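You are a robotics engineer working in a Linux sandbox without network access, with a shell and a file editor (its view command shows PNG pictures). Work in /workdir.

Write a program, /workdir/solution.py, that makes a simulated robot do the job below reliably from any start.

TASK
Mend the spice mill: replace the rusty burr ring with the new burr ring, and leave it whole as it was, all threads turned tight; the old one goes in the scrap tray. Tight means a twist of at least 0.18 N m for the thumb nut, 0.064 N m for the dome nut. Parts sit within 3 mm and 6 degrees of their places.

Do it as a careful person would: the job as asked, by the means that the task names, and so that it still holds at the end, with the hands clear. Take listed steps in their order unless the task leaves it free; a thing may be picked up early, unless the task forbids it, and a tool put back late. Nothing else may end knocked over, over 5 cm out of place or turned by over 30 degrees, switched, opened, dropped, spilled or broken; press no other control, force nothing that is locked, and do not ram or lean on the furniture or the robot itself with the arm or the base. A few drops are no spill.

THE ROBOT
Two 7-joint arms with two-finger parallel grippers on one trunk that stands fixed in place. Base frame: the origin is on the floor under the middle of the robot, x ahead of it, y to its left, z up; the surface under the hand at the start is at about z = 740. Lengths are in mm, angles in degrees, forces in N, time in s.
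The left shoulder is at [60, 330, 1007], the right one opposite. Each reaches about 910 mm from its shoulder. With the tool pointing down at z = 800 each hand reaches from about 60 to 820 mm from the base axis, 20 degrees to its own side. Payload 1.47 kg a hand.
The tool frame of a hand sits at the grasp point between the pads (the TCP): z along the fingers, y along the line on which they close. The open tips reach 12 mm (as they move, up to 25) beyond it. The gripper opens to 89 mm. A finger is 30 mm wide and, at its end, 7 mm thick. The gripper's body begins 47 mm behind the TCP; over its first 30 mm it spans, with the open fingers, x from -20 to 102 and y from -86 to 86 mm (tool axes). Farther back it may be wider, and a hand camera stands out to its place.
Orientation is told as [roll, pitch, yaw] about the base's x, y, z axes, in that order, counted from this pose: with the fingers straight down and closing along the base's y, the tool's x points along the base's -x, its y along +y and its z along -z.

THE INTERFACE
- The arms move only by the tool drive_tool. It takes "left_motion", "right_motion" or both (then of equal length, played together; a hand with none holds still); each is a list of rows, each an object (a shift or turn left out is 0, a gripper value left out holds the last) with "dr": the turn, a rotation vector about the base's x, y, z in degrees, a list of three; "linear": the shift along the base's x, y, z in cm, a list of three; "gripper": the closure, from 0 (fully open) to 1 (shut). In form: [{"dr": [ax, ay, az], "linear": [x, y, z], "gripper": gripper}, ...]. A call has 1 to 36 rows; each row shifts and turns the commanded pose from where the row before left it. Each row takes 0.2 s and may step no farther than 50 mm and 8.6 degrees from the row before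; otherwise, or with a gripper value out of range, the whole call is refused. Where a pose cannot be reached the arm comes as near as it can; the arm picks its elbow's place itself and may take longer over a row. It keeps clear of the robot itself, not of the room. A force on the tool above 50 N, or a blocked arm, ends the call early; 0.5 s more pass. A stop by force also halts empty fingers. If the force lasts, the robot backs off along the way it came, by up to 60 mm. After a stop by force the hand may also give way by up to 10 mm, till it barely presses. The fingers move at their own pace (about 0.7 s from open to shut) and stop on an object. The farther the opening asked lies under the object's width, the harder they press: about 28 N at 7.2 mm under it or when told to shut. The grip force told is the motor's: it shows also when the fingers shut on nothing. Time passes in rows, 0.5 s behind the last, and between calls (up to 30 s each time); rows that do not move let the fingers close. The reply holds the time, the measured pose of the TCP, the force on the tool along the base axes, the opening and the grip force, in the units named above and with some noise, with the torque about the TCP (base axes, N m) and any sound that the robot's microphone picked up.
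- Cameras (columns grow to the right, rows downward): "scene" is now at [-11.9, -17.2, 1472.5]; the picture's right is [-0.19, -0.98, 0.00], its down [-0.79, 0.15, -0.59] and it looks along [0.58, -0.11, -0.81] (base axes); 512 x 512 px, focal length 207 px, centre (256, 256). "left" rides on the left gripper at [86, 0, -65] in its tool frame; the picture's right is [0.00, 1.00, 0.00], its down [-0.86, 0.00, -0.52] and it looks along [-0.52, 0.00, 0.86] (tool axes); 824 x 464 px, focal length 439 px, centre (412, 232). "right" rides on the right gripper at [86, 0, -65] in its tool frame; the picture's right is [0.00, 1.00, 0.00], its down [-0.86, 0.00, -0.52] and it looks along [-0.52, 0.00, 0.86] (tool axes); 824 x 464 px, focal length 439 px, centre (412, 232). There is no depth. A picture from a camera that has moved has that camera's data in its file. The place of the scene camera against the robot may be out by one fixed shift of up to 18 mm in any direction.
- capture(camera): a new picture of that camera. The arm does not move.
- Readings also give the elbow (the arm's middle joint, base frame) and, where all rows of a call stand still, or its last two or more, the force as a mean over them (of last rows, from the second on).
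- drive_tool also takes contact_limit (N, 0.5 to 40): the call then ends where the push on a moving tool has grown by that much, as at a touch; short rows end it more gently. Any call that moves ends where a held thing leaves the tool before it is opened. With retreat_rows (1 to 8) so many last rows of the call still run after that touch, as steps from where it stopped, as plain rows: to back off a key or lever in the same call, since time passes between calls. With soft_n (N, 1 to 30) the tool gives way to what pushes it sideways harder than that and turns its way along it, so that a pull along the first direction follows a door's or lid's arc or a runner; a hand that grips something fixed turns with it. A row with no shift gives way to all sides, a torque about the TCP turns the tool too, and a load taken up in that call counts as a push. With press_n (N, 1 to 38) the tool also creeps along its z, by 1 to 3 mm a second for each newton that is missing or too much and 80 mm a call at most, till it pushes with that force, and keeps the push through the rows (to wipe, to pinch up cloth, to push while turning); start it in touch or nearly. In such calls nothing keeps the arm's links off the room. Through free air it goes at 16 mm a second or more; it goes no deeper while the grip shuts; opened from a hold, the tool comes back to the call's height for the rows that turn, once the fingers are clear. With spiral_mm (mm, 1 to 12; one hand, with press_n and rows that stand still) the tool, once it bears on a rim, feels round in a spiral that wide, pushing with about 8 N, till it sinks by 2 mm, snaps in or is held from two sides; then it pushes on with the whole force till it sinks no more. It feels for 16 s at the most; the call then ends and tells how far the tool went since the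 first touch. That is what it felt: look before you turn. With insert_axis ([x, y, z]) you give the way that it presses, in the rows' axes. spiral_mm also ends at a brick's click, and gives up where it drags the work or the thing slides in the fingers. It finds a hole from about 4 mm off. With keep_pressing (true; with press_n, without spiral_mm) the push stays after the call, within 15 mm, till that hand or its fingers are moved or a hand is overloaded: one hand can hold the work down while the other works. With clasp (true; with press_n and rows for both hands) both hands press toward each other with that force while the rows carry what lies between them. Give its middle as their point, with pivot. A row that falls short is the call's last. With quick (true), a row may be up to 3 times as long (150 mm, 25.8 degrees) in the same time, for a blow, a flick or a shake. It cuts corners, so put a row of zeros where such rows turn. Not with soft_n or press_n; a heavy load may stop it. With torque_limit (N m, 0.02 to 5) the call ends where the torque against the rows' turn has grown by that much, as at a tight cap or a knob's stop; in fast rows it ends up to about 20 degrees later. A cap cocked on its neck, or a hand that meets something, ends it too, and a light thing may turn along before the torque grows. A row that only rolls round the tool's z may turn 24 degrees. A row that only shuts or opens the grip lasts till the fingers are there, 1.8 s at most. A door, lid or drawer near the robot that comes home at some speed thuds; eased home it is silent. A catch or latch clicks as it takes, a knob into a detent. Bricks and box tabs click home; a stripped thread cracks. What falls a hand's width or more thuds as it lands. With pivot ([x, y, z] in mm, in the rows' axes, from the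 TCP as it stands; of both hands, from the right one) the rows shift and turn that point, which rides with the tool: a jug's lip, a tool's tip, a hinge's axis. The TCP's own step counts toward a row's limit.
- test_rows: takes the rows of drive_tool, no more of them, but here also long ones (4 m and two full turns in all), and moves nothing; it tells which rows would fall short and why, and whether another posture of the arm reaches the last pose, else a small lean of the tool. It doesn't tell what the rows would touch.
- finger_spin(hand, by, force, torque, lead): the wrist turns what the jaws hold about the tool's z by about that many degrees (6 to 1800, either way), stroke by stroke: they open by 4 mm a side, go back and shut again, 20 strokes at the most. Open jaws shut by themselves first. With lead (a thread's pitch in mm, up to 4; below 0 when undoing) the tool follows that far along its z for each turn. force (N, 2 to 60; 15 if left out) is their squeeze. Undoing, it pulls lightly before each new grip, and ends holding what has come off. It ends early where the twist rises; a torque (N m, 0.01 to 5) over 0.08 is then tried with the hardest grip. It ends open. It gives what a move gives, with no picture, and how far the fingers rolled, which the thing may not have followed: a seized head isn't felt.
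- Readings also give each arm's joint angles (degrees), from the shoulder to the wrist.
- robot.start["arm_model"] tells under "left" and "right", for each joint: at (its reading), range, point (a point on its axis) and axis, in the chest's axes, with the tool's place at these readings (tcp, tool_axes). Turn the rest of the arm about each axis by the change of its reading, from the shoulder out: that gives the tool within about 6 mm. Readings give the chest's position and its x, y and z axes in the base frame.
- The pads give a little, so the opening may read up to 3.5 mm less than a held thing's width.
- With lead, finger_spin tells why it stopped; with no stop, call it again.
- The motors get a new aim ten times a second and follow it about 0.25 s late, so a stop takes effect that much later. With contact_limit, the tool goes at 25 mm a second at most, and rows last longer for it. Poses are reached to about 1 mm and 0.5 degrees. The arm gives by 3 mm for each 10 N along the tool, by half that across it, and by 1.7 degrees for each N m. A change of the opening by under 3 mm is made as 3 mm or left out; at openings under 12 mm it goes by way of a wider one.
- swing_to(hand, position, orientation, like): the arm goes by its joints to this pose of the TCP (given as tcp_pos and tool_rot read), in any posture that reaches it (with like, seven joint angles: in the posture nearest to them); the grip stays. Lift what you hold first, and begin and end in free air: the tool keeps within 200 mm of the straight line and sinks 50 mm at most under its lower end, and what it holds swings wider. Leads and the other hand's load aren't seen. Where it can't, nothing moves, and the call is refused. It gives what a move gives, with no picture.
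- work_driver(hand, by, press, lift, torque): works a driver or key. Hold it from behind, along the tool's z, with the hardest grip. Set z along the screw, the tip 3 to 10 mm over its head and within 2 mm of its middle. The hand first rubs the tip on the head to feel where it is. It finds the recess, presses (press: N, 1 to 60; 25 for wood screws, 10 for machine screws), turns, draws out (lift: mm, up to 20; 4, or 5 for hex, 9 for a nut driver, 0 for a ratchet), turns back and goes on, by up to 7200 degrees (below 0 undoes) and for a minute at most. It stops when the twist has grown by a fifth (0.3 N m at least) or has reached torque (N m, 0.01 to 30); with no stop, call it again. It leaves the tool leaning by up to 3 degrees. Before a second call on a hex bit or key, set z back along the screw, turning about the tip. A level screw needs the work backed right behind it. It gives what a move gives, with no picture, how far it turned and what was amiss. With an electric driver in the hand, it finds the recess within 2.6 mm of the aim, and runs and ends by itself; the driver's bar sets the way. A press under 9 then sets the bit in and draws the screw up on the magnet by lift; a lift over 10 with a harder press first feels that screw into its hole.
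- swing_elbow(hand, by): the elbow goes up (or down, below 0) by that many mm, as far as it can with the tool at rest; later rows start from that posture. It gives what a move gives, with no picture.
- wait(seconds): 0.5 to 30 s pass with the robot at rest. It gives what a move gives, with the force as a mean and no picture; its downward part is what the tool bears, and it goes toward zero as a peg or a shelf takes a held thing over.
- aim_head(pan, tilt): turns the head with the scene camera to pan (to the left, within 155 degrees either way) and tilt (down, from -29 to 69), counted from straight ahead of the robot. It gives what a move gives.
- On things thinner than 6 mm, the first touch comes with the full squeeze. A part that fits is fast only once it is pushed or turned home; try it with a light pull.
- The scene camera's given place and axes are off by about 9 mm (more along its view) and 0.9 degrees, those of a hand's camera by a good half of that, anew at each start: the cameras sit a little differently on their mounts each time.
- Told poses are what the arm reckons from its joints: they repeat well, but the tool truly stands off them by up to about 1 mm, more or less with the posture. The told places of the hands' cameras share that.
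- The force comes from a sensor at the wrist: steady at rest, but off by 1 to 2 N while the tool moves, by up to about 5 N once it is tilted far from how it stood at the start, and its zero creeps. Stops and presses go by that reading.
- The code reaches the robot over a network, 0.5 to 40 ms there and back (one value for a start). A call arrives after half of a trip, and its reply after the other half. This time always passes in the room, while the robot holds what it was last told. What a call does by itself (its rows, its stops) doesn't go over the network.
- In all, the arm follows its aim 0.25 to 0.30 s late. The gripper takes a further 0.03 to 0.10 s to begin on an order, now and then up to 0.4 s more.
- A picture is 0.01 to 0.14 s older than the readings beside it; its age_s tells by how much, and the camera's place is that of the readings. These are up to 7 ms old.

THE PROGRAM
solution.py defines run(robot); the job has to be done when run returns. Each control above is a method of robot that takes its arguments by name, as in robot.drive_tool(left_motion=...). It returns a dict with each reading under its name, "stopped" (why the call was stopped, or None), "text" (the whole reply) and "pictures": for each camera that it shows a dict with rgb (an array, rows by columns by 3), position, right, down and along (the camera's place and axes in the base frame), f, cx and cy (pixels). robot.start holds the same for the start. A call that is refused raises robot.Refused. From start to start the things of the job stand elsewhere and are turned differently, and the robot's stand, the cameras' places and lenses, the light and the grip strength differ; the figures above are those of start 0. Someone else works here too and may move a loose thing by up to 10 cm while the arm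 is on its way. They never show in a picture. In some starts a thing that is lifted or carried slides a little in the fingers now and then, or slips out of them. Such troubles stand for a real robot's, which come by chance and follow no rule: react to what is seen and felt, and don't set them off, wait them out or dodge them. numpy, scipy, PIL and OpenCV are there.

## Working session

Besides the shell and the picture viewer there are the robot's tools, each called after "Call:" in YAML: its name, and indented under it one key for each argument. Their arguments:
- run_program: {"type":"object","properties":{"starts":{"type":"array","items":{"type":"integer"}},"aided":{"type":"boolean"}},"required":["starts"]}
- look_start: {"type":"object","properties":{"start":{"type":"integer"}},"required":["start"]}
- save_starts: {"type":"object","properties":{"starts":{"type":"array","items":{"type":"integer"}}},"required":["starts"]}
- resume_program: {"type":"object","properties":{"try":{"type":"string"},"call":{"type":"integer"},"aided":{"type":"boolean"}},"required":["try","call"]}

Start 0 reads:
time: 0.0
left_tcp_pos: [383.7, 79.5, 1108.7]
left_tool_rot: [0.0, 0.0, 0.1]
left_contact_force: [-0.1, 0.1, -0.2]
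left_torque: [-0.02, -0.02, 0.0]
left_finger_gap: 88.8
left_grip_force: 0.1
left_joint angles: [35.9, -12.9, 1.7, 107.3, 0.3, 85.6, -142.5]
left_elbow: [47.8, 337.1, 1304.1]
right_tcp_pos: [438.0, -222.1, 1083.3]
right_tool_rot: [-0.1, 0.0, 0.3]
right_contact_force: [-0.1, -0.2, -0.1]
right_torque: [0.03, -0.01, 0.0]
right_finger_gap: 88.8
right_grip_force: 0.1
right_joint angles: [95.7, -40.3, -55.6, 112.6, -32.4, 92.6, -134.2]
right_elbow: [119.9, -492.0, 1250.1]
chest position: [-0.1, 0.1, 1007.1]
chest axes: [[1.0, 0.0004, 0.0], [-0.0004, 1.0, 0.0], [0.0, 0.0, 1.0]]
head pan, tilt: [-10.8, 53.7]
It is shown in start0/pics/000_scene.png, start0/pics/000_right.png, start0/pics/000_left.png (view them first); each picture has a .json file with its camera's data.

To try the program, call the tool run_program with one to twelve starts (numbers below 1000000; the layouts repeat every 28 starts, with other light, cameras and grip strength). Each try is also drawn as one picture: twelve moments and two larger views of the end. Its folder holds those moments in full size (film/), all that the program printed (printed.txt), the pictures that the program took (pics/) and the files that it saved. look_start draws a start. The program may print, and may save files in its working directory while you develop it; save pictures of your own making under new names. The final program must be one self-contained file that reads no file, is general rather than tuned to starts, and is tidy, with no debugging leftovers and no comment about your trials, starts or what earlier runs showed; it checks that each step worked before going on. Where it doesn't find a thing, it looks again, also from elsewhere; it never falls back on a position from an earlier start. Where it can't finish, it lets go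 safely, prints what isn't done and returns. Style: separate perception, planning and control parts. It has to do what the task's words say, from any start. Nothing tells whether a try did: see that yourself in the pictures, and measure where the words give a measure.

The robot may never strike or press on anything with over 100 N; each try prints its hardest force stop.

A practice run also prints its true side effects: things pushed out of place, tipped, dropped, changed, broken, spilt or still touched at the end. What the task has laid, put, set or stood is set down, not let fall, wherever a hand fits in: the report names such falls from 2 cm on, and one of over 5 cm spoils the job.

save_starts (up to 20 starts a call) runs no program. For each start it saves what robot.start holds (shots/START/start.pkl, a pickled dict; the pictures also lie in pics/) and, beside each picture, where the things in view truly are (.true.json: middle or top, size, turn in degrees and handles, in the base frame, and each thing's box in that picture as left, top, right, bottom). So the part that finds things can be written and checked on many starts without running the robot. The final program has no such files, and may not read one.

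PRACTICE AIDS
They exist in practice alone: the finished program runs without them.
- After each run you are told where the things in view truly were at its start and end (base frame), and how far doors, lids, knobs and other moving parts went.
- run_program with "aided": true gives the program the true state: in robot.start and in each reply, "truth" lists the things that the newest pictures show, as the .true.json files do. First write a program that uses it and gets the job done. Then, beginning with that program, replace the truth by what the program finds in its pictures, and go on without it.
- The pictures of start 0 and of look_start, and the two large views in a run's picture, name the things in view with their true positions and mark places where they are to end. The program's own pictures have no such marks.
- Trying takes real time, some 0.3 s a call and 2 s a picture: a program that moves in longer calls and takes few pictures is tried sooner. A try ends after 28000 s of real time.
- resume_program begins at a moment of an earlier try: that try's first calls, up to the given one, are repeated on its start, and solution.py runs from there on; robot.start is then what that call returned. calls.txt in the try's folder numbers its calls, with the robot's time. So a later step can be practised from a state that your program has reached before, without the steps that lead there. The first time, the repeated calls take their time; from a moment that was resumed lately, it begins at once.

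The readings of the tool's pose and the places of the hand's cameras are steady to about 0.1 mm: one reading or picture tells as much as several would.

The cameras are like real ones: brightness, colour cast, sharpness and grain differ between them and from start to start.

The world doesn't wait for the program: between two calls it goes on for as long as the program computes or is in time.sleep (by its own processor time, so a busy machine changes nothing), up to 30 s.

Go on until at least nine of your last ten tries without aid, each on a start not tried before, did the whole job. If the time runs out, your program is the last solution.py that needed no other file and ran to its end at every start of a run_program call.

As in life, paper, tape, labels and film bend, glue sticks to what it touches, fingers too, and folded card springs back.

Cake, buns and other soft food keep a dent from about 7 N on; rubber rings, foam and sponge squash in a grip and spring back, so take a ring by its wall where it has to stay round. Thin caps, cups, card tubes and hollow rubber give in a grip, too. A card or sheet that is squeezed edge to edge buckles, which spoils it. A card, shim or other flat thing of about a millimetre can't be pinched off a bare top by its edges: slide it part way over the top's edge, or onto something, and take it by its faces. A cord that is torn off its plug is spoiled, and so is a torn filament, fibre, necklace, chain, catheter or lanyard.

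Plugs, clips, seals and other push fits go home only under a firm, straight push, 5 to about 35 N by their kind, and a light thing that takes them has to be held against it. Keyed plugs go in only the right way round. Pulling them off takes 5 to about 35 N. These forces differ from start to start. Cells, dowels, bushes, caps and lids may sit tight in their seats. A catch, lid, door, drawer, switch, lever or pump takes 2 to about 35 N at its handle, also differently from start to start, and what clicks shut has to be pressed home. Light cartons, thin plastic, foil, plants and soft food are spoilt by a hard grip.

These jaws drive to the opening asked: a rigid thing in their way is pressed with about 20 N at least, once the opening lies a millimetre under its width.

```bash
cd /workdir; ls -laR . | head -50; cat start0/pics/*.json; nproc; python3 -V; python3 -c "import cv2, scipy, numpy; print(cv2.__version__, scipy.__version__, numpy.__version__)"
```

```text
.:
total 16
drwxr-xr-x  4 agent agent 4096 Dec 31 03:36 .
drwxr-xr-x 22 root  root  4096 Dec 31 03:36 ..
drwxr-xr-x  2 agent agent 4096 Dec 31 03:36 pics
drwxr-xr-x  3 agent agent 4096 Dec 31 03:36 start0

./pics:
total 8
drwxr-xr-x 2 agent agent 4096 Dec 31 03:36 .
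drwxr-xr-x 4 agent agent 4096 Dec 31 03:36 ..

./start0:
total 12
drwxr-xr-x 3 agent agent 4096 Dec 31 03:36 .
drwxr-xr-x 4 agent agent 4096 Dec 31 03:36 ..
drwxr-xr-x 2 agent agent 4096 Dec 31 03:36 pics

./start0/pics:
total 1400
drwxr-xr-x 2 agent agent   4096 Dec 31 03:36 .
drwxr-xr-x 3 agent agent   4096 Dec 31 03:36 ..
-rw-r--r-- 1 agent agent    193 Jan  1  1970 000_left.json
-rw-r--r-- 1 agent agent 456359 Jan  1  1970 000_left.png
-rw-r--r-- 1 agent agent    195 Jan  1  1970 000_right.json
-rw-r--r-- 1 agent agent 555949 Jan  1  1970 000_right.png
-rw-r--r-- 1 agent agent    197 Jan  1  1970 000_scene.json
-rw-r--r-- 1 agent agent 395872 Jan  1  1970 000_scene.png
{"position": [297.2, 80.0, 1173.4], "right": [-0.0003, 1.0, 0.0013], "down": [0.8559, -0.0004, 0.5173], "along": [0.5173, 0.0013, -0.8559], "f": 438.8, "cx": 412.0, "cy": 232.0, "age_s": 0.046}{"position": [351.7, -222.7, 1147.8], "right": [-0.0039, 1.0, -0.0004], "down": [0.8558, 0.0036, 0.5173], "along": [0.5172, 0.0017, -0.8559], "f": 438.8, "cx": 412.0, "cy": 232.0, "age_s": 0.028}{"position": [-11.9, -17.2, 1472.5], "right": [-0.1876, -0.9822, 0.0], "down": [-0.7912, 0.1511, -0.5926], "along": [0.5821, -0.1112, -0.8055], "f": 207.1, "cx": 256.0, "cy": 256.0, "age_s": 0.045}2
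Python 3.13.15
4.12.0 1.16.1 2.3.5
```

View /workdir/start0/pics/000_scene.png

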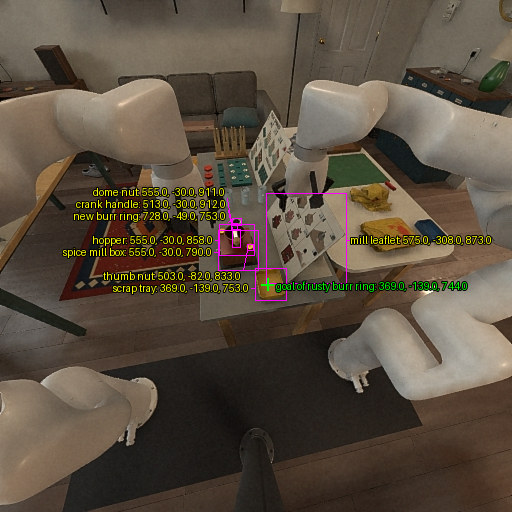

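View /workdir/start0/pics/000_right.png

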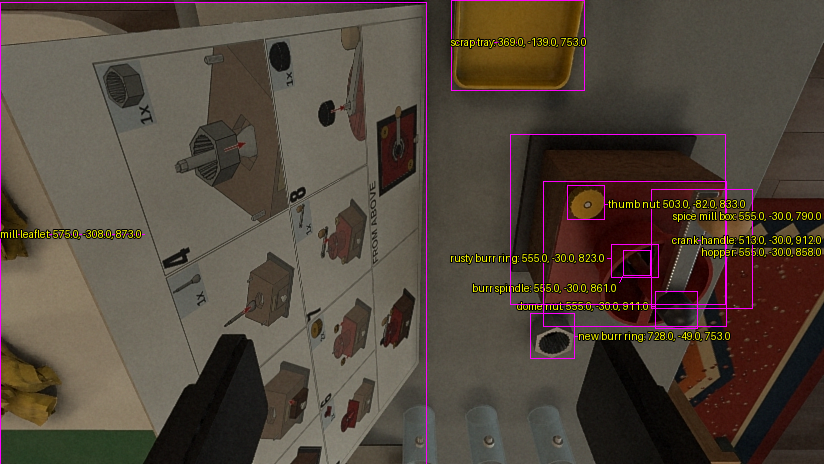

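View /workdir/start0/pics/000_left.png

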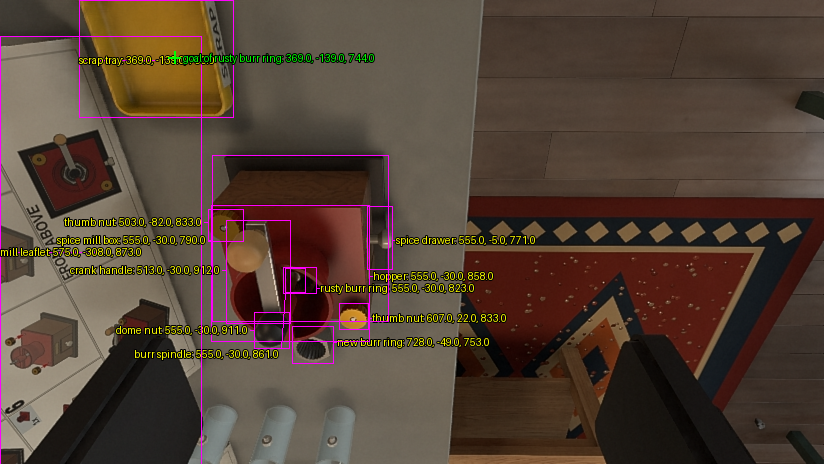

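Call:
save_starts:
  starts: [0,1,2,3,4,5,6,7,8,9,10,11,12,13]

```text
shots/0: start.pkl, pics/000_scene.true.json, pics/000_right.true.json, pics/000_left.true.json
shots/1: start.pkl, pics/000_scene.true.json, pics/000_right.true.json, pics/000_left.true.json
shots/2: start.pkl, pics/000_scene.true.json, pics/000_right.true.json, pics/000_left.true.json
shots/3: start.pkl, pics/000_scene.true.json, pics/000_right.true.json, pics/000_left.true.json
shots/4: start.pkl, pics/000_scene.true.json, pics/000_right.true.json, pics/000_left.true.json
shots/5: start.pkl, pics/000_scene.true.json, pics/000_right.true.json, pics/000_left.true.json
shots/6: start.pkl, pics/000_scene.true.json, pics/000_right.true.json, pics/000_left.true.json
shots/7: start.pkl, pics/000_scene.true.json, pics/000_right.true.json, pics/000_left.true.json
shots/8: start.pkl, pics/000_scene.true.json, pics/000_right.true.json, pics/000_left.true.json
shots/9: start.pkl, pics/000_scene.true.json, pics/000_right.true.json, pics/000_left.true.json
shots/10: start.pkl, pics/000_scene.true.json, pics/000_right.true.json, pics/000_left.true.json
shots/11: start.pkl, pics/000_scene.true.json, pics/000_right.true.json, pics/000_left.true.json
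shots/12: start.pkl, pics/000_scene.true.json, pics/000_right.true.json, pics/000_left.true.json
shots/13: start.pkl, pics/000_scene.true.json, pics/000_right.true.json, pics/000_left.true.json
```

```bash
cd /workdir; ls -R shots/0; cat shots/0/pics/000_left.true.json; echo; cat shots/0/pics/000_right.true.json; python3 -c "
import pickle
s=pickle.load(open('shots/0/start.pkl','rb'))
for k,v in s.items():
    if k=='pictures':
        for c,p in v.items(): print(c,{a:(b if a!='rgb' else b.shape) for a,b in p.items()})
    else: print(k,':',v)
"
```

```text
shots/0:
pics
start.pkl

shots/0/pics:
000_left.json
000_left.png
000_left.true.json
000_right.json
000_right.png
000_right.true.json
000_scene.json
000_scene.png
000_scene.true.json
{"time_s": 0.0, "things": [{"name": "spice drawer", "centre": [555.0, -5.0, 771.0], "size": [60.0, 126.0, 43.0], "yaw": -180.0, "tilt": 0, "foot_top_z": [750.0, 793.0], "box": [367, 206, 392, 269]}, {"name": "burr spindle", "centre": [555.0, -30.0, 861.0], "size": [29.0, 29.0, 102.0], "yaw": -180.0, "tilt": 1, "foot_top_z": [810.0, 913.0], "box": [285, 268, 305, 292]}, {"name": "new burr ring", "centre": [728.0, -49.0, 753.0], "size": [44.0, 51.0, 26.0], "yaw": -87.0, "tilt": 0, "foot_top_z": [740.0, 766.0], "box": [292, 326, 333, 363]}, {"name": "hopper", "centre": [555.0, -30.0, 858.0], "size": [130.0, 130.0, 72.0], "yaw": -180.0, "tilt": 0, "foot_top_z": [822.0, 894.0], "box": [211, 205, 369, 341]}, {"name": "crank handle", "centre": [513.0, -30.0, 912.0], "size": [102.0, 24.0, 40.0], "yaw": -180.0, "tilt": 3, "foot_top_z": [890.0, 935.0], "box": [226, 220, 290, 323]}, {"name": "thumb nut", "centre": [607.0, 22.0, 833.0], "size": [26.0, 26.0, 14.0], "yaw": -180.0, "tilt": 0, "foot_top_z": [826.0, 840.0], "box": [339, 303, 368, 329]},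 {"name": "thumb nut", "centre": [503.0, -82.0, 833.0], "size": [26.0, 26.0, 14.0], "yaw": -180.0, "tilt": 0, "foot_top_z": [826.0, 840.0], "box": [208, 209, 243, 241]}, {"name": "dome nut", "centre": [555.0, -30.0, 911.0], "size": [24.0, 24.0, 20.0], "yaw": -180.0, "tilt": 1, "foot_top_z": [901.0, 921.0], "box": [254, 312, 289, 348]}, {"name": "rusty burr ring", "centre": [555.0, -30.0, 823.0], "size": [44.0, 51.0, 26.0], "yaw": -180.0, "tilt": 0, "foot_top_z": [810.0, 836.0], "box": [283, 267, 316, 293]}, {"name": "scrap tray", "top": [369.0, -139.0, 744.0], "size": [114.0, 94.0], "yaw": 180.0}, {"name": "mill leaflet", "centre": [575.0, -308.0, 873.0], "size": [420.0, 193.0, 265.0], "yaw": -180.0, "tilt": 0, "foot_top_z": [740.0, 1005.0], "box": [0, 36, 201, 464]}, {"name": "scrap tray", "centre": [369.0, -139.0, 753.0], "size": [120.0, 100.0, 26.0], "yaw": 180.0, "tilt": 0, "foot_top_z": [740.0, 766.0], "box": [79, 0, 233, 117]}, {"name": "spice mill box", "centre": [555.0, -30.0, 790.0], "size": [160.0, 160.0, 100.0], "yaw": -180.0, "tilt": 0, "foot_top_z": [740.0, 840.0], "box": [212, 155, 388, 321]}]}
{"time_s": 0.0, "things": [{"name": "spice drawer", "centre": [555.0, -5.0, 771.0], "size": [60.0, 126.0, 43.0], "yaw": -180.0, "tilt": 0, "foot_top_z": [750.0, 793.0]}, {"name": "burr spindle", "centre": [555.0, -30.0, 861.0], "size": [29.0, 29.0, 102.0], "yaw": -180.0, "tilt": 1, "foot_top_z": [810.0, 913.0], "box": [623, 250, 650, 275]}, {"name": "new burr ring", "centre": [728.0, -49.0, 753.0], "size": [44.0, 51.0, 26.0], "yaw": -87.0, "tilt": 0, "foot_top_z": [740.0, 766.0], "box": [530, 313, 574, 358]}, {"name": "hopper", "centre": [555.0, -30.0, 858.0], "size": [130.0, 130.0, 72.0], "yaw": -180.0, "tilt": 0, "foot_top_z": [822.0, 894.0], "box": [543, 181, 726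, 326]}, {"name": "crank handle", "centre": [513.0, -30.0, 912.0], "size": [102.0, 24.0, 40.0], "yaw": -180.0, "tilt": 3, "foot_top_z": [890.0, 935.0], "box": [651, 189, 752, 308]}, {"name": "thumb nut", "centre": [607.0, 22.0, 833.0], "size": [26.0, 26.0, 14.0], "yaw": -180.0, "tilt": 0, "foot_top_z": [826.0, 840.0]}, {"name": "thumb nut", "centre": [503.0, -82.0, 833.0], "size": [26.0, 26.0, 14.0], "yaw": -180.0, "tilt": 0, "foot_top_z": [826.0, 840.0], "box": [567, 185, 604, 219]}, {"name": "dome nut", "centre": [555.0, -30.0, 911.0], "size": [24.0, 24.0, 20.0], "yaw": -180.0, "tilt": 1, "foot_top_z": [901.0, 921.0], "box": [655, 291, 697, 328]}, {"name": "rusty burr ring", "centre": [555.0, -30.0, 823.0], "size": [44.0, 51.0, 26.0], "yaw": -180.0, "tilt": 0, "foot_top_z": [810.0, 836.0], "box": [611, 244, 658, 277]}, {"name": "scrap tray", "top": [369.0, -139.0, 744.0], "size": [114.0, 94.0], "yaw": 180.0}, {"name": "mill leaflet", "centre": [575.0, -308.0, 873.0], "size": [420.0, 193.0, 265.0], "yaw": -180.0, "tilt": 0, "foot_top_z": [740.0, 1005.0], "box": [0, 2, 426, 464]}, {"name": "scrap tray", "centre": [369.0, -139.0, 753.0], "size": [120.0, 100.0, 26.0], "yaw": 180.0, "tilt": 0, "foot_top_z": [740.0, 766.0], "box": [451, 0, 584, 90]}, {"name": "spice mill box", "centre": [555.0, -30.0, 790.0], "size": [160.0, 160.0, 100.0], "yaw": -180.0, "tilt": 0, "foot_top_z": [740.0, 840.0], "box": [510, 134, 725, 304]}]}stopped : None
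text : time: 0.0
left_tcp_pos: [383.7, 79.5, 1108.7]
left_tool_rot: [0.0, 0.0, 0.1]
left_contact_force: [-0.1, 0.1, -0.2]
left_torque: [-0.02, -0.02, 0.0]
left_finger_gap: 88.8
left_grip_force: 0.1
left_joint angles: [35.9, -12.9, 1.7, 107.3, 0.3, 85.6, -142.5]
left_elbow: [47.8, 337.1, 1304.1]
right_tcp_pos: [438.0, -222.1, 1083.3]
right_tool_rot: [-0.1, 0.0, 0.3]
right_contact_force: [-0.1, -0.2, -0.1]
right_torque: [0.03, -0.01, 0.0]
right_finger_gap: 88.8
right_grip_force: 0.1
right_joint angles: [95.7, -40.3, -55.6, 112.6, -32.4, 92.6, -134.2]
right_elbow: [119.9, -492.0, 1250.1]
chest position: [-0.1, 0.1, 1007.1]
chest axes: [[1.0, 0.0004, 0.0], [-0.0004, 1.0, 0.0], [0.0, 0.0, 1.0]]
head pan, tilt: [-10.8, 53.7]
time : 0.0
left_tcp_pos : [383.7, 79.5, 1108.7]
left_tool_rot : [0.0, 0.0, 0.1]
left_contact_force : [-0.1, 0.1, -0.2]
left_torque : [-0.02, -0.02, 0.0]
left_finger_gap : 88.8
left_grip_force : 0.1
left_joint angles : [35.9, -12.9, 1.7, 107.3, 0.3, 85.6, -142.5]
left_elbow : [47.8, 337.1, 1304.1]
right_tcp_pos : [438.0, -222.1, 1083.3]
right_tool_rot : [-0.1, 0.0, 0.3]
right_contact_force : [-0.1, -0.2, -0.1]
right_torque : [0.03, -0.01, 0.0]
right_finger_gap : 88.8
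right_grip_force : 0.1
right_joint angles : [95.7, -40.3, -55.6, 112.6, -32.4, 92.6, -134.2]
right_elbow : [119.9, -492.0, 1250.1]
chest position : [-0.1, 0.1, 1007.1]
chest axes : [[1.0, 0.0004, 0.0], [-0.0004, 1.0, 0.0], [0.0, 0.0, 1.0]]
head pan, tilt : [-10.8, 53.7]
scene {'position': array([ -11.9,  -17.2, 1472.5]), 'right': array([-0.1876, -0.9822,  0.    ]), 'down': array([-0.7912,  0.1511, -0.5926]), 'along': array([ 0.5821, -0.1112, -0.8055]), 'f': 207.1, 'cx': 256.0, 'cy': 256.0, 'age_s': 0.045, 'rgb': (512, 512, 3)}
right {'position': array([ 351.7, -222.7, 1147.8]), 'right': array([-3.9e-03,  1.0e+00, -4.0e-04]), 'down': array([0.8558, 0.0036, 0.5173]), 'along': array([ 0.5172,  0.0017, -0.8559]), 'f': 438.8, 'cx': 412.0, 'cy': 232.0, 'age_s': 0.028, 'rgb': (464, 824, 3)}
left {'position': array([ 297.2,   80. , 1173.4]), 'right': array([-3.0e-04,  1.0e+00,  1.3e-03]), 'down': array([ 8.559e-01, -4.000e-04,  5.173e-01]), 'along': array([ 0.5173,  0.0013, -0.8559]), 'f': 438.8, 'cx': 412.0, 'cy': 232.0, 'age_s': 0.046, 'rgb': (464, 824, 3)}
arm_model : {'left': {'at': [35.87, -12.87, 1.65, 107.25, 0.34, 85.6, -142.51], 'range': [[-175.0, 175.0], [-116.0, 118.0], [-175.0, 175.0], [-3.0, 181.0], [-175.0, 175.0], [-95.0, 178.0], [-175.0, 175.0]], 'point': [[60.0, 330.0, 0.0], [60.0, 330.0, 0.0], [7.1, 368.2, 285.6], [47.7, 337.0, 297.3], [323.2, 125.4, 348.4], [323.2, 125.4, 348.4], [383.6, 79.2, 251.4]], 'axis': [[0.0, 0.0, -1.0], [0.5859, 0.8104, 0.0], [0.1805, -0.1305, -0.9749], [0.6085, 0.7936, 0.0064], [-0.7916, 0.6063, 0.0765], [0.6081, 0.7939, 0.0005], [-0.0005, -0.0002, 1.0]], 'slides': [False, False, False, False, False, False, False], 'tcp': [383.6, 79.2, 101.6], 'tool_axes': [[-1.0, -0.0006, -0.0005], [-0.0006, 1.0, 0.0002], [0.0005, 0.0002, -1.0]]}, 'right':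 {'at': [95.71, -40.32, -55.61, 112.62, -32.39, 92.58, -134.24], 'range': [[-175.0, 175.0], [-116.0, 118.0], [-175.0, 175.0], [-3.0, 181.0], [-175.0, 175.0], [-95.0, 178.0], [-175.0, 175.0]], 'point': [[60.0, -330.0, 0.0], [60.0, -330.0, 0.0], [78.9, -518.6, 223.4], [119.7, -491.8, 242.6], [385.1, -276.4, 323.1], [385.1, -276.4, 323.1], [437.9, -221.9, 226.0]], 'axis': [[0.0, 0.0, 1.0], [-0.995, -0.0995, 0.0], [0.0644, -0.6438, 0.7624], [-0.6246, 0.5699, 0.534], [0.6937, 0.719, 0.0441], [-0.7196, 0.6944, -0.0013], [0.0003, -0.0015, -1.0]], 'slides': [False, False, False, False, False, False, False], 'tcp': [438.0, -222.1, 76.2], 'tool_axes': [[-1.0, -0.0045, -0.0003], [-0.0045, 1.0, -0.0015], [0.0003, -0.0015, -1.0]]}}
```

Call:
save_starts:
  starts: [14,15,16,17,18,19,20,21,22,23,24,25,26,27]

```text
shots/14: start.pkl, pics/000_scene.true.json, pics/000_right.true.json, pics/000_left.true.json
shots/15: start.pkl, pics/000_scene.true.json, pics/000_right.true.json, pics/000_left.true.json
shots/16: start.pkl, pics/000_scene.true.json, pics/000_right.true.json, pics/000_left.true.json
shots/17: start.pkl, pics/000_scene.true.json, pics/000_right.true.json, pics/000_left.true.json
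shots/18: start.pkl, pics/000_scene.true.json, pics/000_right.true.json, pics/000_left.true.json
shots/19: start.pkl, pics/000_scene.true.json, pics/000_right.true.json, pics/000_left.true.json
shots/20: start.pkl, pics/000_scene.true.json, pics/000_right.true.json, pics/000_left.true.json
shots/21: start.pkl, pics/000_scene.true.json, pics/000_right.true.json, pics/000_left.true.json
shots/22: start.pkl, pics/000_scene.true.json, pics/000_right.true.json, pics/000_left.true.json
shots/23: start.pkl, pics/000_scene.true.json, pics/000_right.true.json, pics/000_left.true.json
shots/24: start.pkl, pics/000_scene.true.json, pics/000_right.true.json, pics/000_left.true.json
shots/25: start.pkl, pics/000_scene.true.json, pics/000_right.true.json, pics/000_left.true.json
shots/26: start.pkl, pics/000_scene.true.json, pics/000_right.true.json, pics/000_left.true.json
shots/27: start.pkl, pics/000_scene.true.json, pics/000_right.true.json, pics/000_left.true.json
```

```bash
cd /workdir; mkdir -p dev; cat > dev/lay.py <<'E'
import pickle, json, glob
for s in range(28):
    st=pickle.load(open(f'shots/{s}/start.pkl','rb'))
    th={}
    for f in glob.glob(f'shots/{s}/pics/*.true.json'):
        for t in json.load(open(f))['things']:
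            if 'centre' in t: th[(t['name'],tuple(t['centre']))]=t
    print('==',s,st['left_tcp_pos'],st['right_tcp_pos'],st['chest position'],st['head pan, tilt'])
    for k in sorted(th):
        t=th[k]; print('   ',t['name'],t['centre'],t['size'],t['yaw'],t['tilt'],t['foot_top_z'])
E
python3 dev/lay.py | head -170
```

```text
== 0 [383.7, 79.5, 1108.7] [438.0, -222.1, 1083.3] [-0.1, 0.1, 1007.1] [-10.8, 53.7]
    burr spindle [555.0, -30.0, 861.0] [29.0, 29.0, 102.0] -180.0 1 [810.0, 913.0]
    crank handle [513.0, -30.0, 912.0] [102.0, 24.0, 40.0] -180.0 3 [890.0, 935.0]
    dome nut [555.0, -30.0, 911.0] [24.0, 24.0, 20.0] -180.0 1 [901.0, 921.0]
    hopper [555.0, -30.0, 858.0] [130.0, 130.0, 72.0] -180.0 0 [822.0, 894.0]
    mill leaflet [575.0, -308.0, 873.0] [420.0, 193.0, 265.0] -180.0 0 [740.0, 1005.0]
    new burr ring [728.0, -49.0, 753.0] [44.0, 51.0, 26.0] -87.0 0 [740.0, 766.0]
    rusty burr ring [555.0, -30.0, 823.0] [44.0, 51.0, 26.0] -180.0 0 [810.0, 836.0]
    scrap tray [369.0, -139.0, 753.0] [120.0, 100.0, 26.0] 180.0 0 [740.0, 766.0]
    spice drawer [555.0, -5.0, 771.0] [60.0, 126.0, 43.0] -180.0 0 [750.0, 793.0]
    spice mill box [555.0, -30.0, 790.0] [160.0, 160.0, 100.0] -180.0 0 [740.0, 840.0]
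    thumb nut [503.0, -82.0, 833.0] [26.0, 26.0, 14.0] -180.0 0 [826.0, 840.0]
    thumb nut [607.0, 22.0, 833.0] [26.0, 26.0, 14.0] -180.0 0 [826.0, 840.0]
== 1 [363.5, 147.0, 1114.2] [369.9, -129.1, 1094.4] [0.0, 0.0, 1007.0] [15.7, 50.0]
    burr spindle [555.0, 20.0, 861.0] [29.0, 29.0, 102.0] -180.0 1 [810.0, 913.0]
    crank handle [513.0, 20.0, 912.0] [102.0, 24.0, 40.0] -180.0 3 [890.0, 935.0]
    dome nut [555.0, 20.0, 911.0] [24.0, 24.0, 20.0] -180.0 1 [901.0, 921.0]
    hopper [555.0, 20.0, 858.0] [130.0, 130.0, 72.0] -180.0 0 [822.0, 894.0]
    mill leaflet [575.0, -259.0, 873.0] [420.0, 193.0, 265.0] -180.0 0 [740.0, 1005.0]
    new burr ring [817.0, 35.0, 753.0] [44.0, 51.0, 26.0] 94.0 0 [740.0, 766.0]
    rusty burr ring [555.0, 20.0, 823.0] [44.0, 51.0, 26.0] 180.0 0 [810.0, 836.0]
    scrap tray [384.0, 7.0, 753.0] [120.0, 100.0, 26.0] 175.0 0 [740.0, 766.0]
    spice drawer [555.0, 45.0, 771.0] [60.0, 126.0, 43.0] -180.0 0 [750.0, 793.0]
    spice mill box [555.0, 20.0, 790.0] [160.0, 160.0, 100.0] -180.0 0 [740.0, 840.0]
    thumb nut [503.0, -32.0, 833.0] [26.0, 26.0, 14.0] -180.0 0 [826.0, 840.0]
    thumb nut [607.0, 72.0, 833.0] [26.0, 26.0, 14.0] -180.0 0 [826.0, 840.0]
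== 2 [364.3, 285.5, 1149.6] [459.2, -52.3, 1131.1] [0.1, -0.1, 1007.0] [13.3, 53.2]
    burr spindle [555.0, 170.0, 861.0] [29.0, 29.0, 102.0] -180.0 1 [810.0, 913.0]
    crank handle [513.0, 170.0, 912.0] [102.0, 24.0, 40.0] -180.0 3 [890.0, 935.0]
    dome nut [555.0, 170.0, 911.0] [24.0, 24.0, 20.0] -180.0 1 [901.0, 921.0]
    hopper [555.0, 170.0, 858.0] [130.0, 130.0, 72.0] -180.0 0 [822.0, 894.0]
    mill leaflet [575.0, -109.0, 873.0] [420.0, 193.0, 265.0] -180.0 0 [740.0, 1005.0]
    new burr ring [581.0, 36.0, 753.0] [44.0, 51.0, 26.0] 9.0 0 [740.0, 766.0]
    rusty burr ring [555.0, 170.0, 823.0] [44.0, 51.0, 26.0] 180.0 0 [810.0, 836.0]
    scrap tray [375.0, 101.0, 753.0] [120.0, 100.0, 26.0] -180.0 0 [740.0, 766.0]
    spice drawer [555.0, 195.0, 771.0] [60.0, 126.0, 43.0] -180.0 0 [750.0, 793.0]
    spice mill box [555.0, 170.0, 790.0] [160.0, 160.0, 100.0] -180.0 0 [740.0, 840.0]
    thumb nut [503.0, 118.0, 833.0] [26.0, 26.0, 14.0] -180.0 0 [826.0, 840.0]
    thumb nut [607.0, 222.0, 833.0] [26.0, 26.0, 14.0] -180.0 0 [826.0, 840.0]
== 3 [360.8, 151.4, 1082.4] [372.5, -121.6, 1175.9] [-0.0, -0.3, 1007.0] [-4.8, 53.8]
    burr spindle [605.0, 20.0, 861.0] [29.0, 29.0, 102.0] -180.0 1 [810.0, 913.0]
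    crank handle [563.0, 20.0, 912.0] [102.0, 24.0, 40.0] -180.0 3 [890.0, 935.0]
    dome nut [605.0, 20.0, 911.0] [24.0, 24.0, 20.0] -180.0 1 [901.0, 921.0]
    hopper [605.0, 20.0, 858.0] [130.0, 130.0, 72.0] -180.0 0 [822.0, 894.0]
    new burr ring [738.0, 69.0, 753.0] [44.0, 51.0, 26.0] 30.0 0 [740.0, 766.0]
    rusty burr ring [605.0, 20.0, 823.0] [44.0, 51.0, 26.0] 180.0 0 [810.0, 836.0]
    scrap tray [414.0, 8.0, 753.0] [120.0, 100.0, 26.0] -167.0 0 [740.0, 766.0]
    spice drawer [605.0, 45.0, 771.0] [60.0, 126.0, 43.0] -180.0 0 [750.0, 793.0]
    spice mill box [605.0, 20.0, 790.0] [160.0, 160.0, 100.0] -180.0 0 [740.0, 840.0]
    thumb nut [553.0, -32.0, 833.0] [26.0, 26.0, 14.0] -180.0 0 [826.0, 840.0]
    thumb nut [657.0, 72.0, 833.0] [26.0, 26.0, 14.0] -180.0 0 [826.0, 840.0]
== 4 [377.3, 104.1, 1074.7] [335.0, -202.6, 1149.6] [0.1, -0.2, 1007.1] [-5.8, 46.7]
    burr spindle [655.0, -30.0, 861.0] [29.0, 29.0, 102.0] -180.0 1 [810.0, 913.0]
    crank handle [613.0, -30.0, 912.0] [102.0, 24.0, 40.0] -180.0 3 [890.0, 935.0]
    dome nut [655.0, -30.0, 911.0] [24.0, 24.0, 20.0] -180.0 1 [901.0, 921.0]
    hopper [655.0, -30.0, 858.0] [130.0, 130.0, 72.0] -180.0 0 [822.0, 894.0]
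    new burr ring [812.0, -72.0, 753.0] [44.0, 51.0, 26.0] 75.0 0 [740.0, 766.0]
    rusty burr ring [655.0, -30.0, 823.0] [44.0, 51.0, 26.0] 180.0 0 [810.0, 836.0]
    scrap tray [460.0, -88.0, 753.0] [120.0, 100.0, 26.0] 176.0 0 [740.0, 766.0]
    spice drawer [655.0, -5.0, 771.0] [60.0, 126.0, 43.0] -180.0 0 [750.0, 793.0]
    spice mill box [655.0, -30.0, 790.0] [160.0, 160.0, 100.0] -180.0 0 [740.0, 840.0]
    thumb nut [603.0, -82.0, 833.0] [26.0, 26.0, 14.0] -180.0 0 [826.0, 840.0]
    thumb nut [707.0, 22.0, 833.0] [26.0, 26.0, 14.0] -180.0 0 [826.0, 840.0]
== 5 [308.8, 241.0, 1150.4] [385.1, -70.8, 1176.6] [0.1, -0.0, 1007.0] [6.3, 52.1]
    burr spindle [605.0, 170.0, 861.0] [29.0, 29.0, 102.0] -180.0 1 [810.0, 913.0]
    crank handle [563.0, 170.0, 912.0] [102.0, 24.0, 40.0] -180.0 3 [890.0, 935.0]
    dome nut [604.0, 170.0, 911.0] [24.0, 24.0, 20.0] -180.0 1 [901.0, 921.0]
    hopper [605.0, 170.0, 858.0] [130.0, 130.0, 72.0] -180.0 0 [822.0, 894.0]
    mill leaflet [625.0, -108.0, 873.0] [420.0, 193.0, 265.0] -180.0 0 [740.0, 1005.0]
    new burr ring [462.0, 156.0, 753.0] [44.0, 51.0, 26.0] 101.0 0 [740.0, 766.0]
    rusty burr ring [605.0, 170.0, 823.0] [44.0, 51.0, 26.0] -180.0 0 [810.0, 836.0]
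    scrap tray [410.0, 55.0, 753.0] [120.0, 100.0, 26.0] 176.0 0 [740.0, 766.0]
    spice drawer [605.0, 195.0, 771.0] [60.0, 126.0, 43.0] -180.0 0 [750.0, 793.0]
    thumb nut [553.0, 118.0, 833.0] [26.0, 26.0, 14.0] -180.0 0 [826.0, 840.0]
    thumb nut [657.0, 222.0, 833.0] [26.0, 26.0, 14.0] -180.0 0 [826.0, 840.0]
== 6 [429.2, 173.4, 1078.8] [374.5, -117.1, 1177.3] [-0.1, 0.1, 1007.2] [-0.6, 51.7]
    burr spindle [605.0, 20.0, 861.0] [29.0, 29.0, 102.0] -180.0 1 [810.0, 913.0]
    crank handle [563.0, 20.0, 912.0] [102.0, 24.0, 40.0] -180.0 3 [890.0, 935.0]
    dome nut [605.0, 20.0, 911.0] [24.0, 24.0, 20.0] -180.0 1 [901.0, 921.0]
    hopper [605.0, 20.0, 858.0] [130.0, 130.0, 72.0] -180.0 0 [822.0, 894.0]
    new burr ring [821.0, 74.0, 753.0] [44.0, 51.0, 26.0] 166.0 0 [740.0, 766.0]
    rusty burr ring [605.0, 20.0, 823.0] [44.0, 51.0, 26.0] 180.0 0 [810.0, 836.0]
    scrap tray [417.0, -59.0, 753.0] [120.0, 100.0, 26.0] -169.0 0 [740.0, 766.0]
    spice drawer [605.0, 45.0, 771.0] [60.0, 126.0, 43.0] -180.0 0 [750.0, 793.0]
    spice mill box [605.0, 20.0, 790.0] [160.0, 160.0, 100.0] -180.0 0 [740.0, 840.0]
    thumb nut [553.0, -32.0, 833.0] [26.0, 26.0, 14.0] -180.0 0 [826.0, 840.0]
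    thumb nut [657.0, 72.0, 833.0] [26.0, 26.0, 14.0] -180.0 0 [826.0, 840.0]
== 7 [367.0, 137.2, 1115.9] [329.8, -211.2, 1154.9] [0.1, 0.1, 1006.9] [-3.1, 50.8]
    burr spindle [605.0, -30.0, 861.0] [29.0, 29.0, 102.0] -180.0 1 [810.0, 913.0]
    crank handle [563.0, -30.0, 912.0] [102.0, 24.0, 40.0] -180.0 3 [890.0, 935.0]
    dome nut [605.0, -30.0, 911.0] [24.0, 24.0, 20.0] -180.0 1 [901.0, 921.0]
    hopper [605.0, -30.0, 858.0] [130.0, 130.0, 72.0] -180.0 0 [822.0, 894.0]
    new burr ring [827.0, -69.0, 753.0] [44.0, 51.0, 26.0] 149.0 0 [740.0, 766.0]
    rusty burr ring [605.0, -30.0, 823.0] [44.0, 51.0, 26.0] -180.0 0 [810.0, 836.0]
    scrap tray [441.0, -71.0, 753.0] [120.0, 100.0, 26.0] 176.0 0 [740.0, 766.0]
    spice drawer [605.0, -5.0, 771.0] [60.0, 126.0, 43.0] -180.0 0 [750.0, 793.0]
    spice mill box [605.0, -30.0, 790.0] [160.0, 160.0, 100.0] -180.0 0 [740.0, 840.0]
    thumb nut [553.0, -82.0, 833.0] [26.0, 26.0, 14.0] -180.0 0 [826.0, 840.0]
    thumb nut [657.0, 22.0, 833.0] [26.0, 26.0, 14.0] -180.0 0 [826.0, 840.0]
== 8 [379.8, 264.7, 1091.5] [381.2, -90.7, 1094.1] [-0.1, -0.2, 1007.2] [12.8, 49.5]
    burr spindle [655.0, 170.0, 861.0] [29.0, 29.0, 102.0] -180.0 1 [810.0, 913.0]
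    crank handle [613.0, 170.0, 912.0] [102.0, 24.0, 40.0] -180.0 3 [890.0, 935.0]
    dome nut [655.0, 170.0, 911.0] [24.0, 24.0, 20.0] -180.0 1 [901.0, 921.0]
    hopper [655.0, 170.0, 858.0] [130.0, 130.0, 72.0] -180.0 0 [822.0, 894.0]
    mill leaflet [615.0, -111.0, 873.0] [420.0, 193.0, 265.0] 180.0 0 [740.0, 1005.0]
    new burr ring [825.0, 80.0, 753.0] [44.0, 51.0, 26.0] -12.0 0 [740.0, 766.0]
    rusty burr ring [655.0, 170.0, 823.0] [44.0, 51.0, 26.0] 180.0 0 [810.0, 836.0]
    scrap tray [458.0, 128.0, 753.0] [120.0, 100.0, 26.0] -176.0 0 [740.0, 766.0]
    spice drawer [655.0, 195.0, 771.0] [60.0, 126.0, 43.0] -180.0 0 [750.0, 793.0]
    spice mill box [655.0, 170.0, 790.0] [160.0, 160.0, 100.0] -180.0 0 [740.0, 840.0]
    thumb nut [603.0, 118.0, 833.0] [26.0, 26.0, 14.0] -180.0 0 [826.0, 840.0]
    thumb nut [707.0, 222.0, 833.0] [26.0, 26.0, 14.0] -180.0 0 [826.0, 840.0]
== 9 [408.3, 217.3, 1083.9] [427.5, -176.5, 1069.4] [0.2, 0.2, 1007.1] [4.2, 54.0]
    burr spindle [555.0, 20.0, 861.0] [29.0, 29.0, 102.0] -180.0 1 [810.0, 913.0]
    crank handle [513.0, 20.0, 912.0] [102.0, 24.0, 40.0] -180.0 3 [890.0, 935.0]
    dome nut [555.0, 20.0, 911.0] [24.0, 24.0, 20.0] -180.0 1 [901.0, 921.0]
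    hopper [555.0, 20.0, 858.0] [130.0, 130.0, 72.0] -180.0 0 [822.0, 894.0]
    mill leaflet [575.0, -259.0, 873.0] [420.0, 193.0, 265.0] -180.0 0 [740.0, 1005.0]
    new burr ring [682.0, -81.0, 753.0] [44.0, 51.0, 26.0] -16.0 0 [740.0, 766.0]
    rusty burr ring [555.0, 20.0, 823.0] [44.0, 51.0, 26.0] 180.0 0 [810.0, 836.0]
    scrap tray [379.0, -20.0, 753.0] [120.0, 100.0, 26.0] -153.0 0 [740.0, 766.0]
    spice drawer [555.0, 45.0, 771.0] [60.0, 126.0, 43.0] -180.0 0 [750.0, 793.0]
    spice mill box [555.0, 20.0, 790.0] [160.0, 160.0, 100.0] -180.0 0 [740.0, 840.0]
    thumb nut [503.0, -32.0, 833.0] [26.0, 26.0, 14.0] -180.0 0 [826.0, 840.0]
    thumb nut [607.0, 72.0, 833.0] [26.0, 26.0, 14.0] -180.0 0 [826.0, 840.0]
== 10 [331.6, 208.3, 1166.2] [459.8, -55.1, 1117.5] [0.1, 0.0, 1007.1] [18.5, 53.5]
    burr spindle [605.0, 170.0, 861.0] [29.0, 29.0, 102.0] -180.0 1 [810.0, 913.0]
    crank handle [563.0, 170.0, 912.0] [102.0, 24.0, 40.0] -180.0 3 [890.0, 935.0]
    dome nut [605.0, 170.0, 911.0] [24.0, 24.0, 20.0] -180.0 1 [901.0, 921.0]
    hopper [605.0, 170.0, 858.0] [130.0, 130.0, 72.0] -180.0 0 [822.0, 894.0]
    mill leaflet [625.0, -109.0, 873.0] [420.0, 193.0, 265.0] -180.0 0 [740.0, 1005.0]
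    new burr ring [768.0, 128.0, 753.0] [44.0, 51.0, 26.0] -129.0 0 [740.0, 766.0]
    rusty burr ring [605.0, 170.0, 823.0] [44.0, 51.0, 26.0] 180.0 0 [810.0, 836.0]
    scrap tray [412.0, 80.0, 753.0] [120.0, 100.0, 26.0] -162.0 0 [740.0, 766.0]
    spice drawer [605.0, 195.0, 771.0] [60.0, 126.0, 43.0] -180.0 0 [750.0, 793.0]
    spice mill box [605.0, 170.0, 790.0] [160.0, 160.0, 100.0] -180.0 0 [740.0, 840.0]
    thumb nut [553.0, 118.0, 833.0] [26.0, 26.0, 14.0] -180.0 0 [826.0, 840.0]
    thumb nut [657.0, 222.0, 833.0] [26.0, 26.0, 14.0] -180.0 0 [826.0, 840.0]
== 11 [378.0, 101.0, 1168.4] [365.3, -141.0, 1088.4] [0.1, 0.1, 1006.9] [-8.4, 49.7]
    burr spindle [655.0, -30.0, 861.0] [29.0, 29.0, 102.0] -180.0 1 [810.0, 913.0]
    crank handle [613.0, -30.0, 912.0] [102.0, 24.0, 40.0] -180.0 3 [890.0, 935.0]
    dome nut [655.0, -30.0, 911.0] [24.0, 24.0, 20.0] -180.0 1 [901.0, 921.0]
    hopper [655.0, -30.0, 858.0] [130.0, 130.0, 72.0] -180.0 0 [822.0, 894.0]
    mill leaflet [675.0, -308.0, 873.0] [420.0, 193.0, 265.0] -180.0 0 [740.0, 1005.0]
    new burr ring [793.0, 93.0, 753.0] [44.0, 51.0, 26.0] 115.0 0 [740.0, 766.0]
    rusty burr ring [655.0, -30.0, 823.0] [44.0, 51.0, 26.0] -180.0 0 [810.0, 836.0]
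    scrap tray [477.0, -122.0, 753.0] [120.0, 100.0, 26.0] -154.0 0 [740.0, 766.0]
    spice drawer [655.0, -5.0, 771.0] [60.0, 126.0, 43.0] -180.0 0 [750.0, 793.0]
    spice mill box [655.0, -30.0, 790.0] [160.0, 160.0, 100.0] -180.0 0 [740.0, 840.0]
    thumb nut [603.0, -82.0, 833.0] [26.0, 26.0, 14.0] -180.0 0 [826.0, 840.0]
    thumb nut [707.0, 22.0, 833.0] [26.0, 26.0, 14.0] -180.0 0 [826.0, 840.0]
== 12 [310.3, 240.1, 1152.5] [489.7, -74.7, 1077.4] [-0.0, 0.1, 1006.8] [9.2, 51.3]
    burr spindle [605.0, 120.0, 861.0] [29.0, 29.0, 102.0] -180.0 1 [810.0, 913.0]
    crank handle [563.0, 120.0, 912.0] [102.0, 24.0, 40.0] -180.0 3 [890.0, 935.0]
    dome nut [604.0, 120.0, 911.0] [24.0, 24.0, 20.0] -180.0 1 [901.0, 921.0]
    hopper [605.0, 120.0, 858.0] [130.0, 130.0, 72.0] -180.0 0 [822.0, 894.0]
    mill leaflet [625.0, -158.0, 873.0] [420.0, 193.0, 265.0] -180.0 0 [740.0, 1005.0]
    new burr ring [761.0, 150.0, 753.0] [44.0, 51.0, 26.0] -111.0 0 [740.0, 766.0]
    rusty burr ring [605.0, 120.0, 823.0] [44.0, 51.0, 26.0] -180.0 0 [810.0, 836.0]
    scrap tray [438.0, 86.0, 753.0] [120.0, 100.0, 26.0] -169.0 0 [740.0, 766.0]
    spice drawer [605.0, 145.0, 771.0] [60.0, 126.0, 43.0] -180.0 0 [750.0, 793.0]
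    spice mill box [605.0, 120.0, 790.0] [160.0, 160.0, 100.0] -180.0 0 [740.0, 840.0]
    thumb nut [553.0, 68.0, 833.0] [26.0, 26.0, 14.0] -180.0 0 [826.0, 840.0]
    thumb nut [657.0, 172.0, 833.0] [26.0, 26.0, 14.0] -180.0 0 [826.0, 840.0]
== 13 [363.5, 145.8, 1131.8] [369.5, -129.6, 1172.4] [0.2, -0.0, 1006.9] [-9.0, 54.5]
    burr spindle [555.0, 20.0, 861.0] [29.0, 29.0, 102.0] -180.0 1 [810.0, 913.0]
    crank handle [513.0, 20.0, 912.0] [102.0, 24.0, 40.0] -180.0 3 [890.0, 935.0]
    dome nut [555.0, 20.0, 911.0] [24.0, 24.0, 20.0] -180.0 1 [901.0, 921.0]
    hopper [555.0, 20.0, 858.0] [130.0, 130.0, 72.0] -180.0 0 [822.0, 894.0]
    mill leaflet [575.0, -258.0, 873.0] [420.0, 193.0, 265.0] -180.0 0 [740.0, 1005.0]Traceback (most recent call last):
  File "/workdir/dev/lay.py", line 10, in <module>
    t=th[k]; print('   ',t['name'],t['centre'],t['size'],t['yaw'],t['tilt'],t['foot_top_z'])
             ~~~~~^^^^^^^^^^^^^^^^^^^^^^^^^^^^^^^^^^^^^^^^^^^^^^^^^^^^^^^^^^^^^^^^^^^^^^^^^^
BrokenPipeError: [Errno 32] Broken pipe
```

```bash
cd /workdir; cat > dev/mont.py <<'E'
import pickle, numpy as np, cv2
for k in range(0,28,4):
    rows=[]
    for s in range(k,k+4):
        st=pickle.load(open(f'shots/{s}/start.pkl','rb'))
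        p=st['pictures']
        sc=cv2.resize(p['scene']['rgb'][80:380,106:406],(400,400),interpolation=cv2.INTER_CUBIC)
        r=[sc]+[cv2.resize(p[c]['rgb'][::-1,::-1],(710,400),interpolation=cv2.INTER_AREA) for c in('left','right')]
        r=np.hstack(r).copy(); cv2.putText(r,str(s),(5,30),0,1,(255,255,0),2); rows.append(r)
    cv2.imwrite(f'dev/m{k}.png',np.vstack(rows)[:,:,::-1])
E
python3 dev/mont.py
```

```text
(no output)
```

```bash
cd /workdir; cat > dev/lay2.py <<'E'
import pickle, json, glob, numpy as np
for s in range(28):
    st=pickle.load(open(f'shots/{s}/start.pkl','rb'))
    th={}
    for f in glob.glob(f'shots/{s}/pics/*.true.json'):
        for t in json.load(open(f))['things']:
            if 'centre' in t: th[t['name']]=t
    m=np.array(th['hopper']['centre'][:2])
    def r(n):
        if n not in th: return None
        return (np.array(th[n]['centre'][:2])-m).astype(int).tolist(), th[n]['yaw']
    print(s,m,th['hopper']['yaw'],'crank',r('crank handle'),'new',r('new burr ring'),'tray',r('scrap tray'),'leaf',r('mill leaflet'), set(th)-{'hopper','crank handle','new burr ring','scrap tray','mill leaflet','burr spindle','dome nut','rusty burr ring','spice drawer','spice mill box','thumb nut'})
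E
python3 dev/lay2.py
```

```text
0 [555. -30.] -180.0 crank ([-42, 0], -180.0) new ([173, -19], -87.0) tray ([-186, -109], 180.0) leaf ([20, -278], -180.0) set()
1 [555.  20.] -180.0 crank ([-42, 0], -180.0) new ([262, 15], 94.0) tray ([-171, -13], 175.0) leaf ([20, -279], -180.0) set()
2 [555. 170.] -180.0 crank ([-42, 0], -180.0) new ([26, -134], 9.0) tray ([-180, -69], -180.0) leaf ([20, -279], -180.0) set()
3 [605.  20.] -180.0 crank ([-42, 0], -180.0) new ([133, 49], 30.0) tray ([-191, -12], -167.0) leaf None set()
4 [655. -30.] -180.0 crank ([-42, 0], -180.0) new ([157, -42], 75.0) tray ([-195, -58], 176.0) leaf None set()
5 [605. 170.] -180.0 crank ([-42, 0], -180.0) new ([-143, -14], 101.0) tray ([-195, -115], 176.0) leaf ([20, -278], -180.0) set()
6 [605.  20.] -180.0 crank ([-42, 0], -180.0) new ([216, 54], 166.0) tray ([-188, -79], -169.0) leaf None set()
7 [605. -30.] -180.0 crank ([-42, 0], -180.0) new ([222, -39], 149.0) tray ([-164, -41], 176.0) leaf None set()
8 [655. 170.] -180.0 crank ([-42, 0], -180.0) new ([170, -90], -12.0) tray ([-197, -42], -176.0) leaf ([-40, -281], 180.0) set()
9 [555.  20.] -180.0 crank ([-42, 0], -180.0) new ([127, -101], -16.0) tray ([-176, -40], -153.0) leaf ([20, -279], -180.0) set()
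10 [605. 170.] -180.0 crank ([-42, 0], -180.0) new ([163, -42], -129.0) tray ([-193, -90], -162.0) leaf ([20, -279], -180.0) set()
11 [655. -30.] -180.0 crank ([-42, 0], -180.0) new ([138, 123], 115.0) tray ([-178, -92], -154.0) leaf ([20, -278], -180.0) set()
12 [605. 120.] -180.0 crank ([-42, 0], -180.0) new ([156, 30], -111.0) tray ([-167, -34], -169.0) leaf ([20, -278], -180.0) set()
13 [555.  20.] -180.0 crank ([-42, 0], -180.0) new ([191, -68], 47.0) tray ([-169, -101], 180.0) leaf ([20, -278], -180.0) set()
14 [605.  20.] -180.0 crank ([-42, 0], -180.0) new ([158, 11], -88.0) tray ([-182, -71], 160.0) leaf ([20, -278], -180.0) set()
15 [505. 170.] -180.0 crank ([-42, 0], -180.0) new ([212, 64], -28.0) tray ([-187, -37], 168.0) leaf ([20, -278], -180.0) set()
16 [705. 170.] -180.0 crank ([-42, 0], -180.0) new ([155, 25], -179.0) tray ([-189, -96], -169.0) leaf ([20, -278], -180.0) set()
17 [605. 120.] -180.0 crank ([-42, 0], -180.0) new ([4, 152], 59.0) tray ([-167, -76], -89.0) leaf ([53, -266], 180.0) set()
18 [655. 120.] -180.0 crank ([-42, 0], -180.0) new ([-147, -22], 99.0) tray ([-180, -120], -180.0) leaf ([20, -279], -180.0) set()
19 [655. -30.] -180.0 crank ([-42, 0], -180.0) new ([-207, -2], -150.0) tray ([-194, -106], 176.0) leaf ([20, -279], -180.0) set()
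20 [555.  20.] -180.0 crank ([-42, 0], -180.0) new ([138, -111], 80.0) tray ([-167, -32], -170.0) leaf ([37, -281], 180.0) set()
21 [555. 120.] -180.0 crank ([-42, 0], -180.0) new ([127, -128], -106.0) tray ([-193, -68], 171.0) leaf ([20, -278], -180.0) set()
22 [505.  70.] -180.0 crank ([-42, 0], -180.0) new ([168, -99], 39.0) tray ([-176, -34], 171.0) leaf ([62, -260], -179.0) set()
23 [605. 120.] -180.0 crank ([-42, 0], -180.0) new ([150, 2], -137.0) tray ([-177, -31], 176.0) leaf ([20, -279], -180.0) set()
24 [555. 120.] -180.0 crank ([-42, 0], -180.0) new ([237, -19], 6.0) tray ([-164, -26], 179.0) leaf ([20, -278], -180.0) set()
25 [555. 170.] -180.0 crank ([-42, 0], -180.0) new ([155, 70], -68.0) tray ([-179, -75], -161.0) leaf ([20, -278], -180.0) set()
26 [655.  70.] -180.0 crank ([-42, 0], -180.0) new ([-6, -125], 75.0) tray ([-179, -60], 150.0) leaf ([20, -278], -180.0) set()
27 [555.  20.] -180.0 crank ([-42, 0], -180.0) new ([223, 9], 161.0) tray ([-180, -58], -180.0) leaf ([20, -278], -180.0) set()
```

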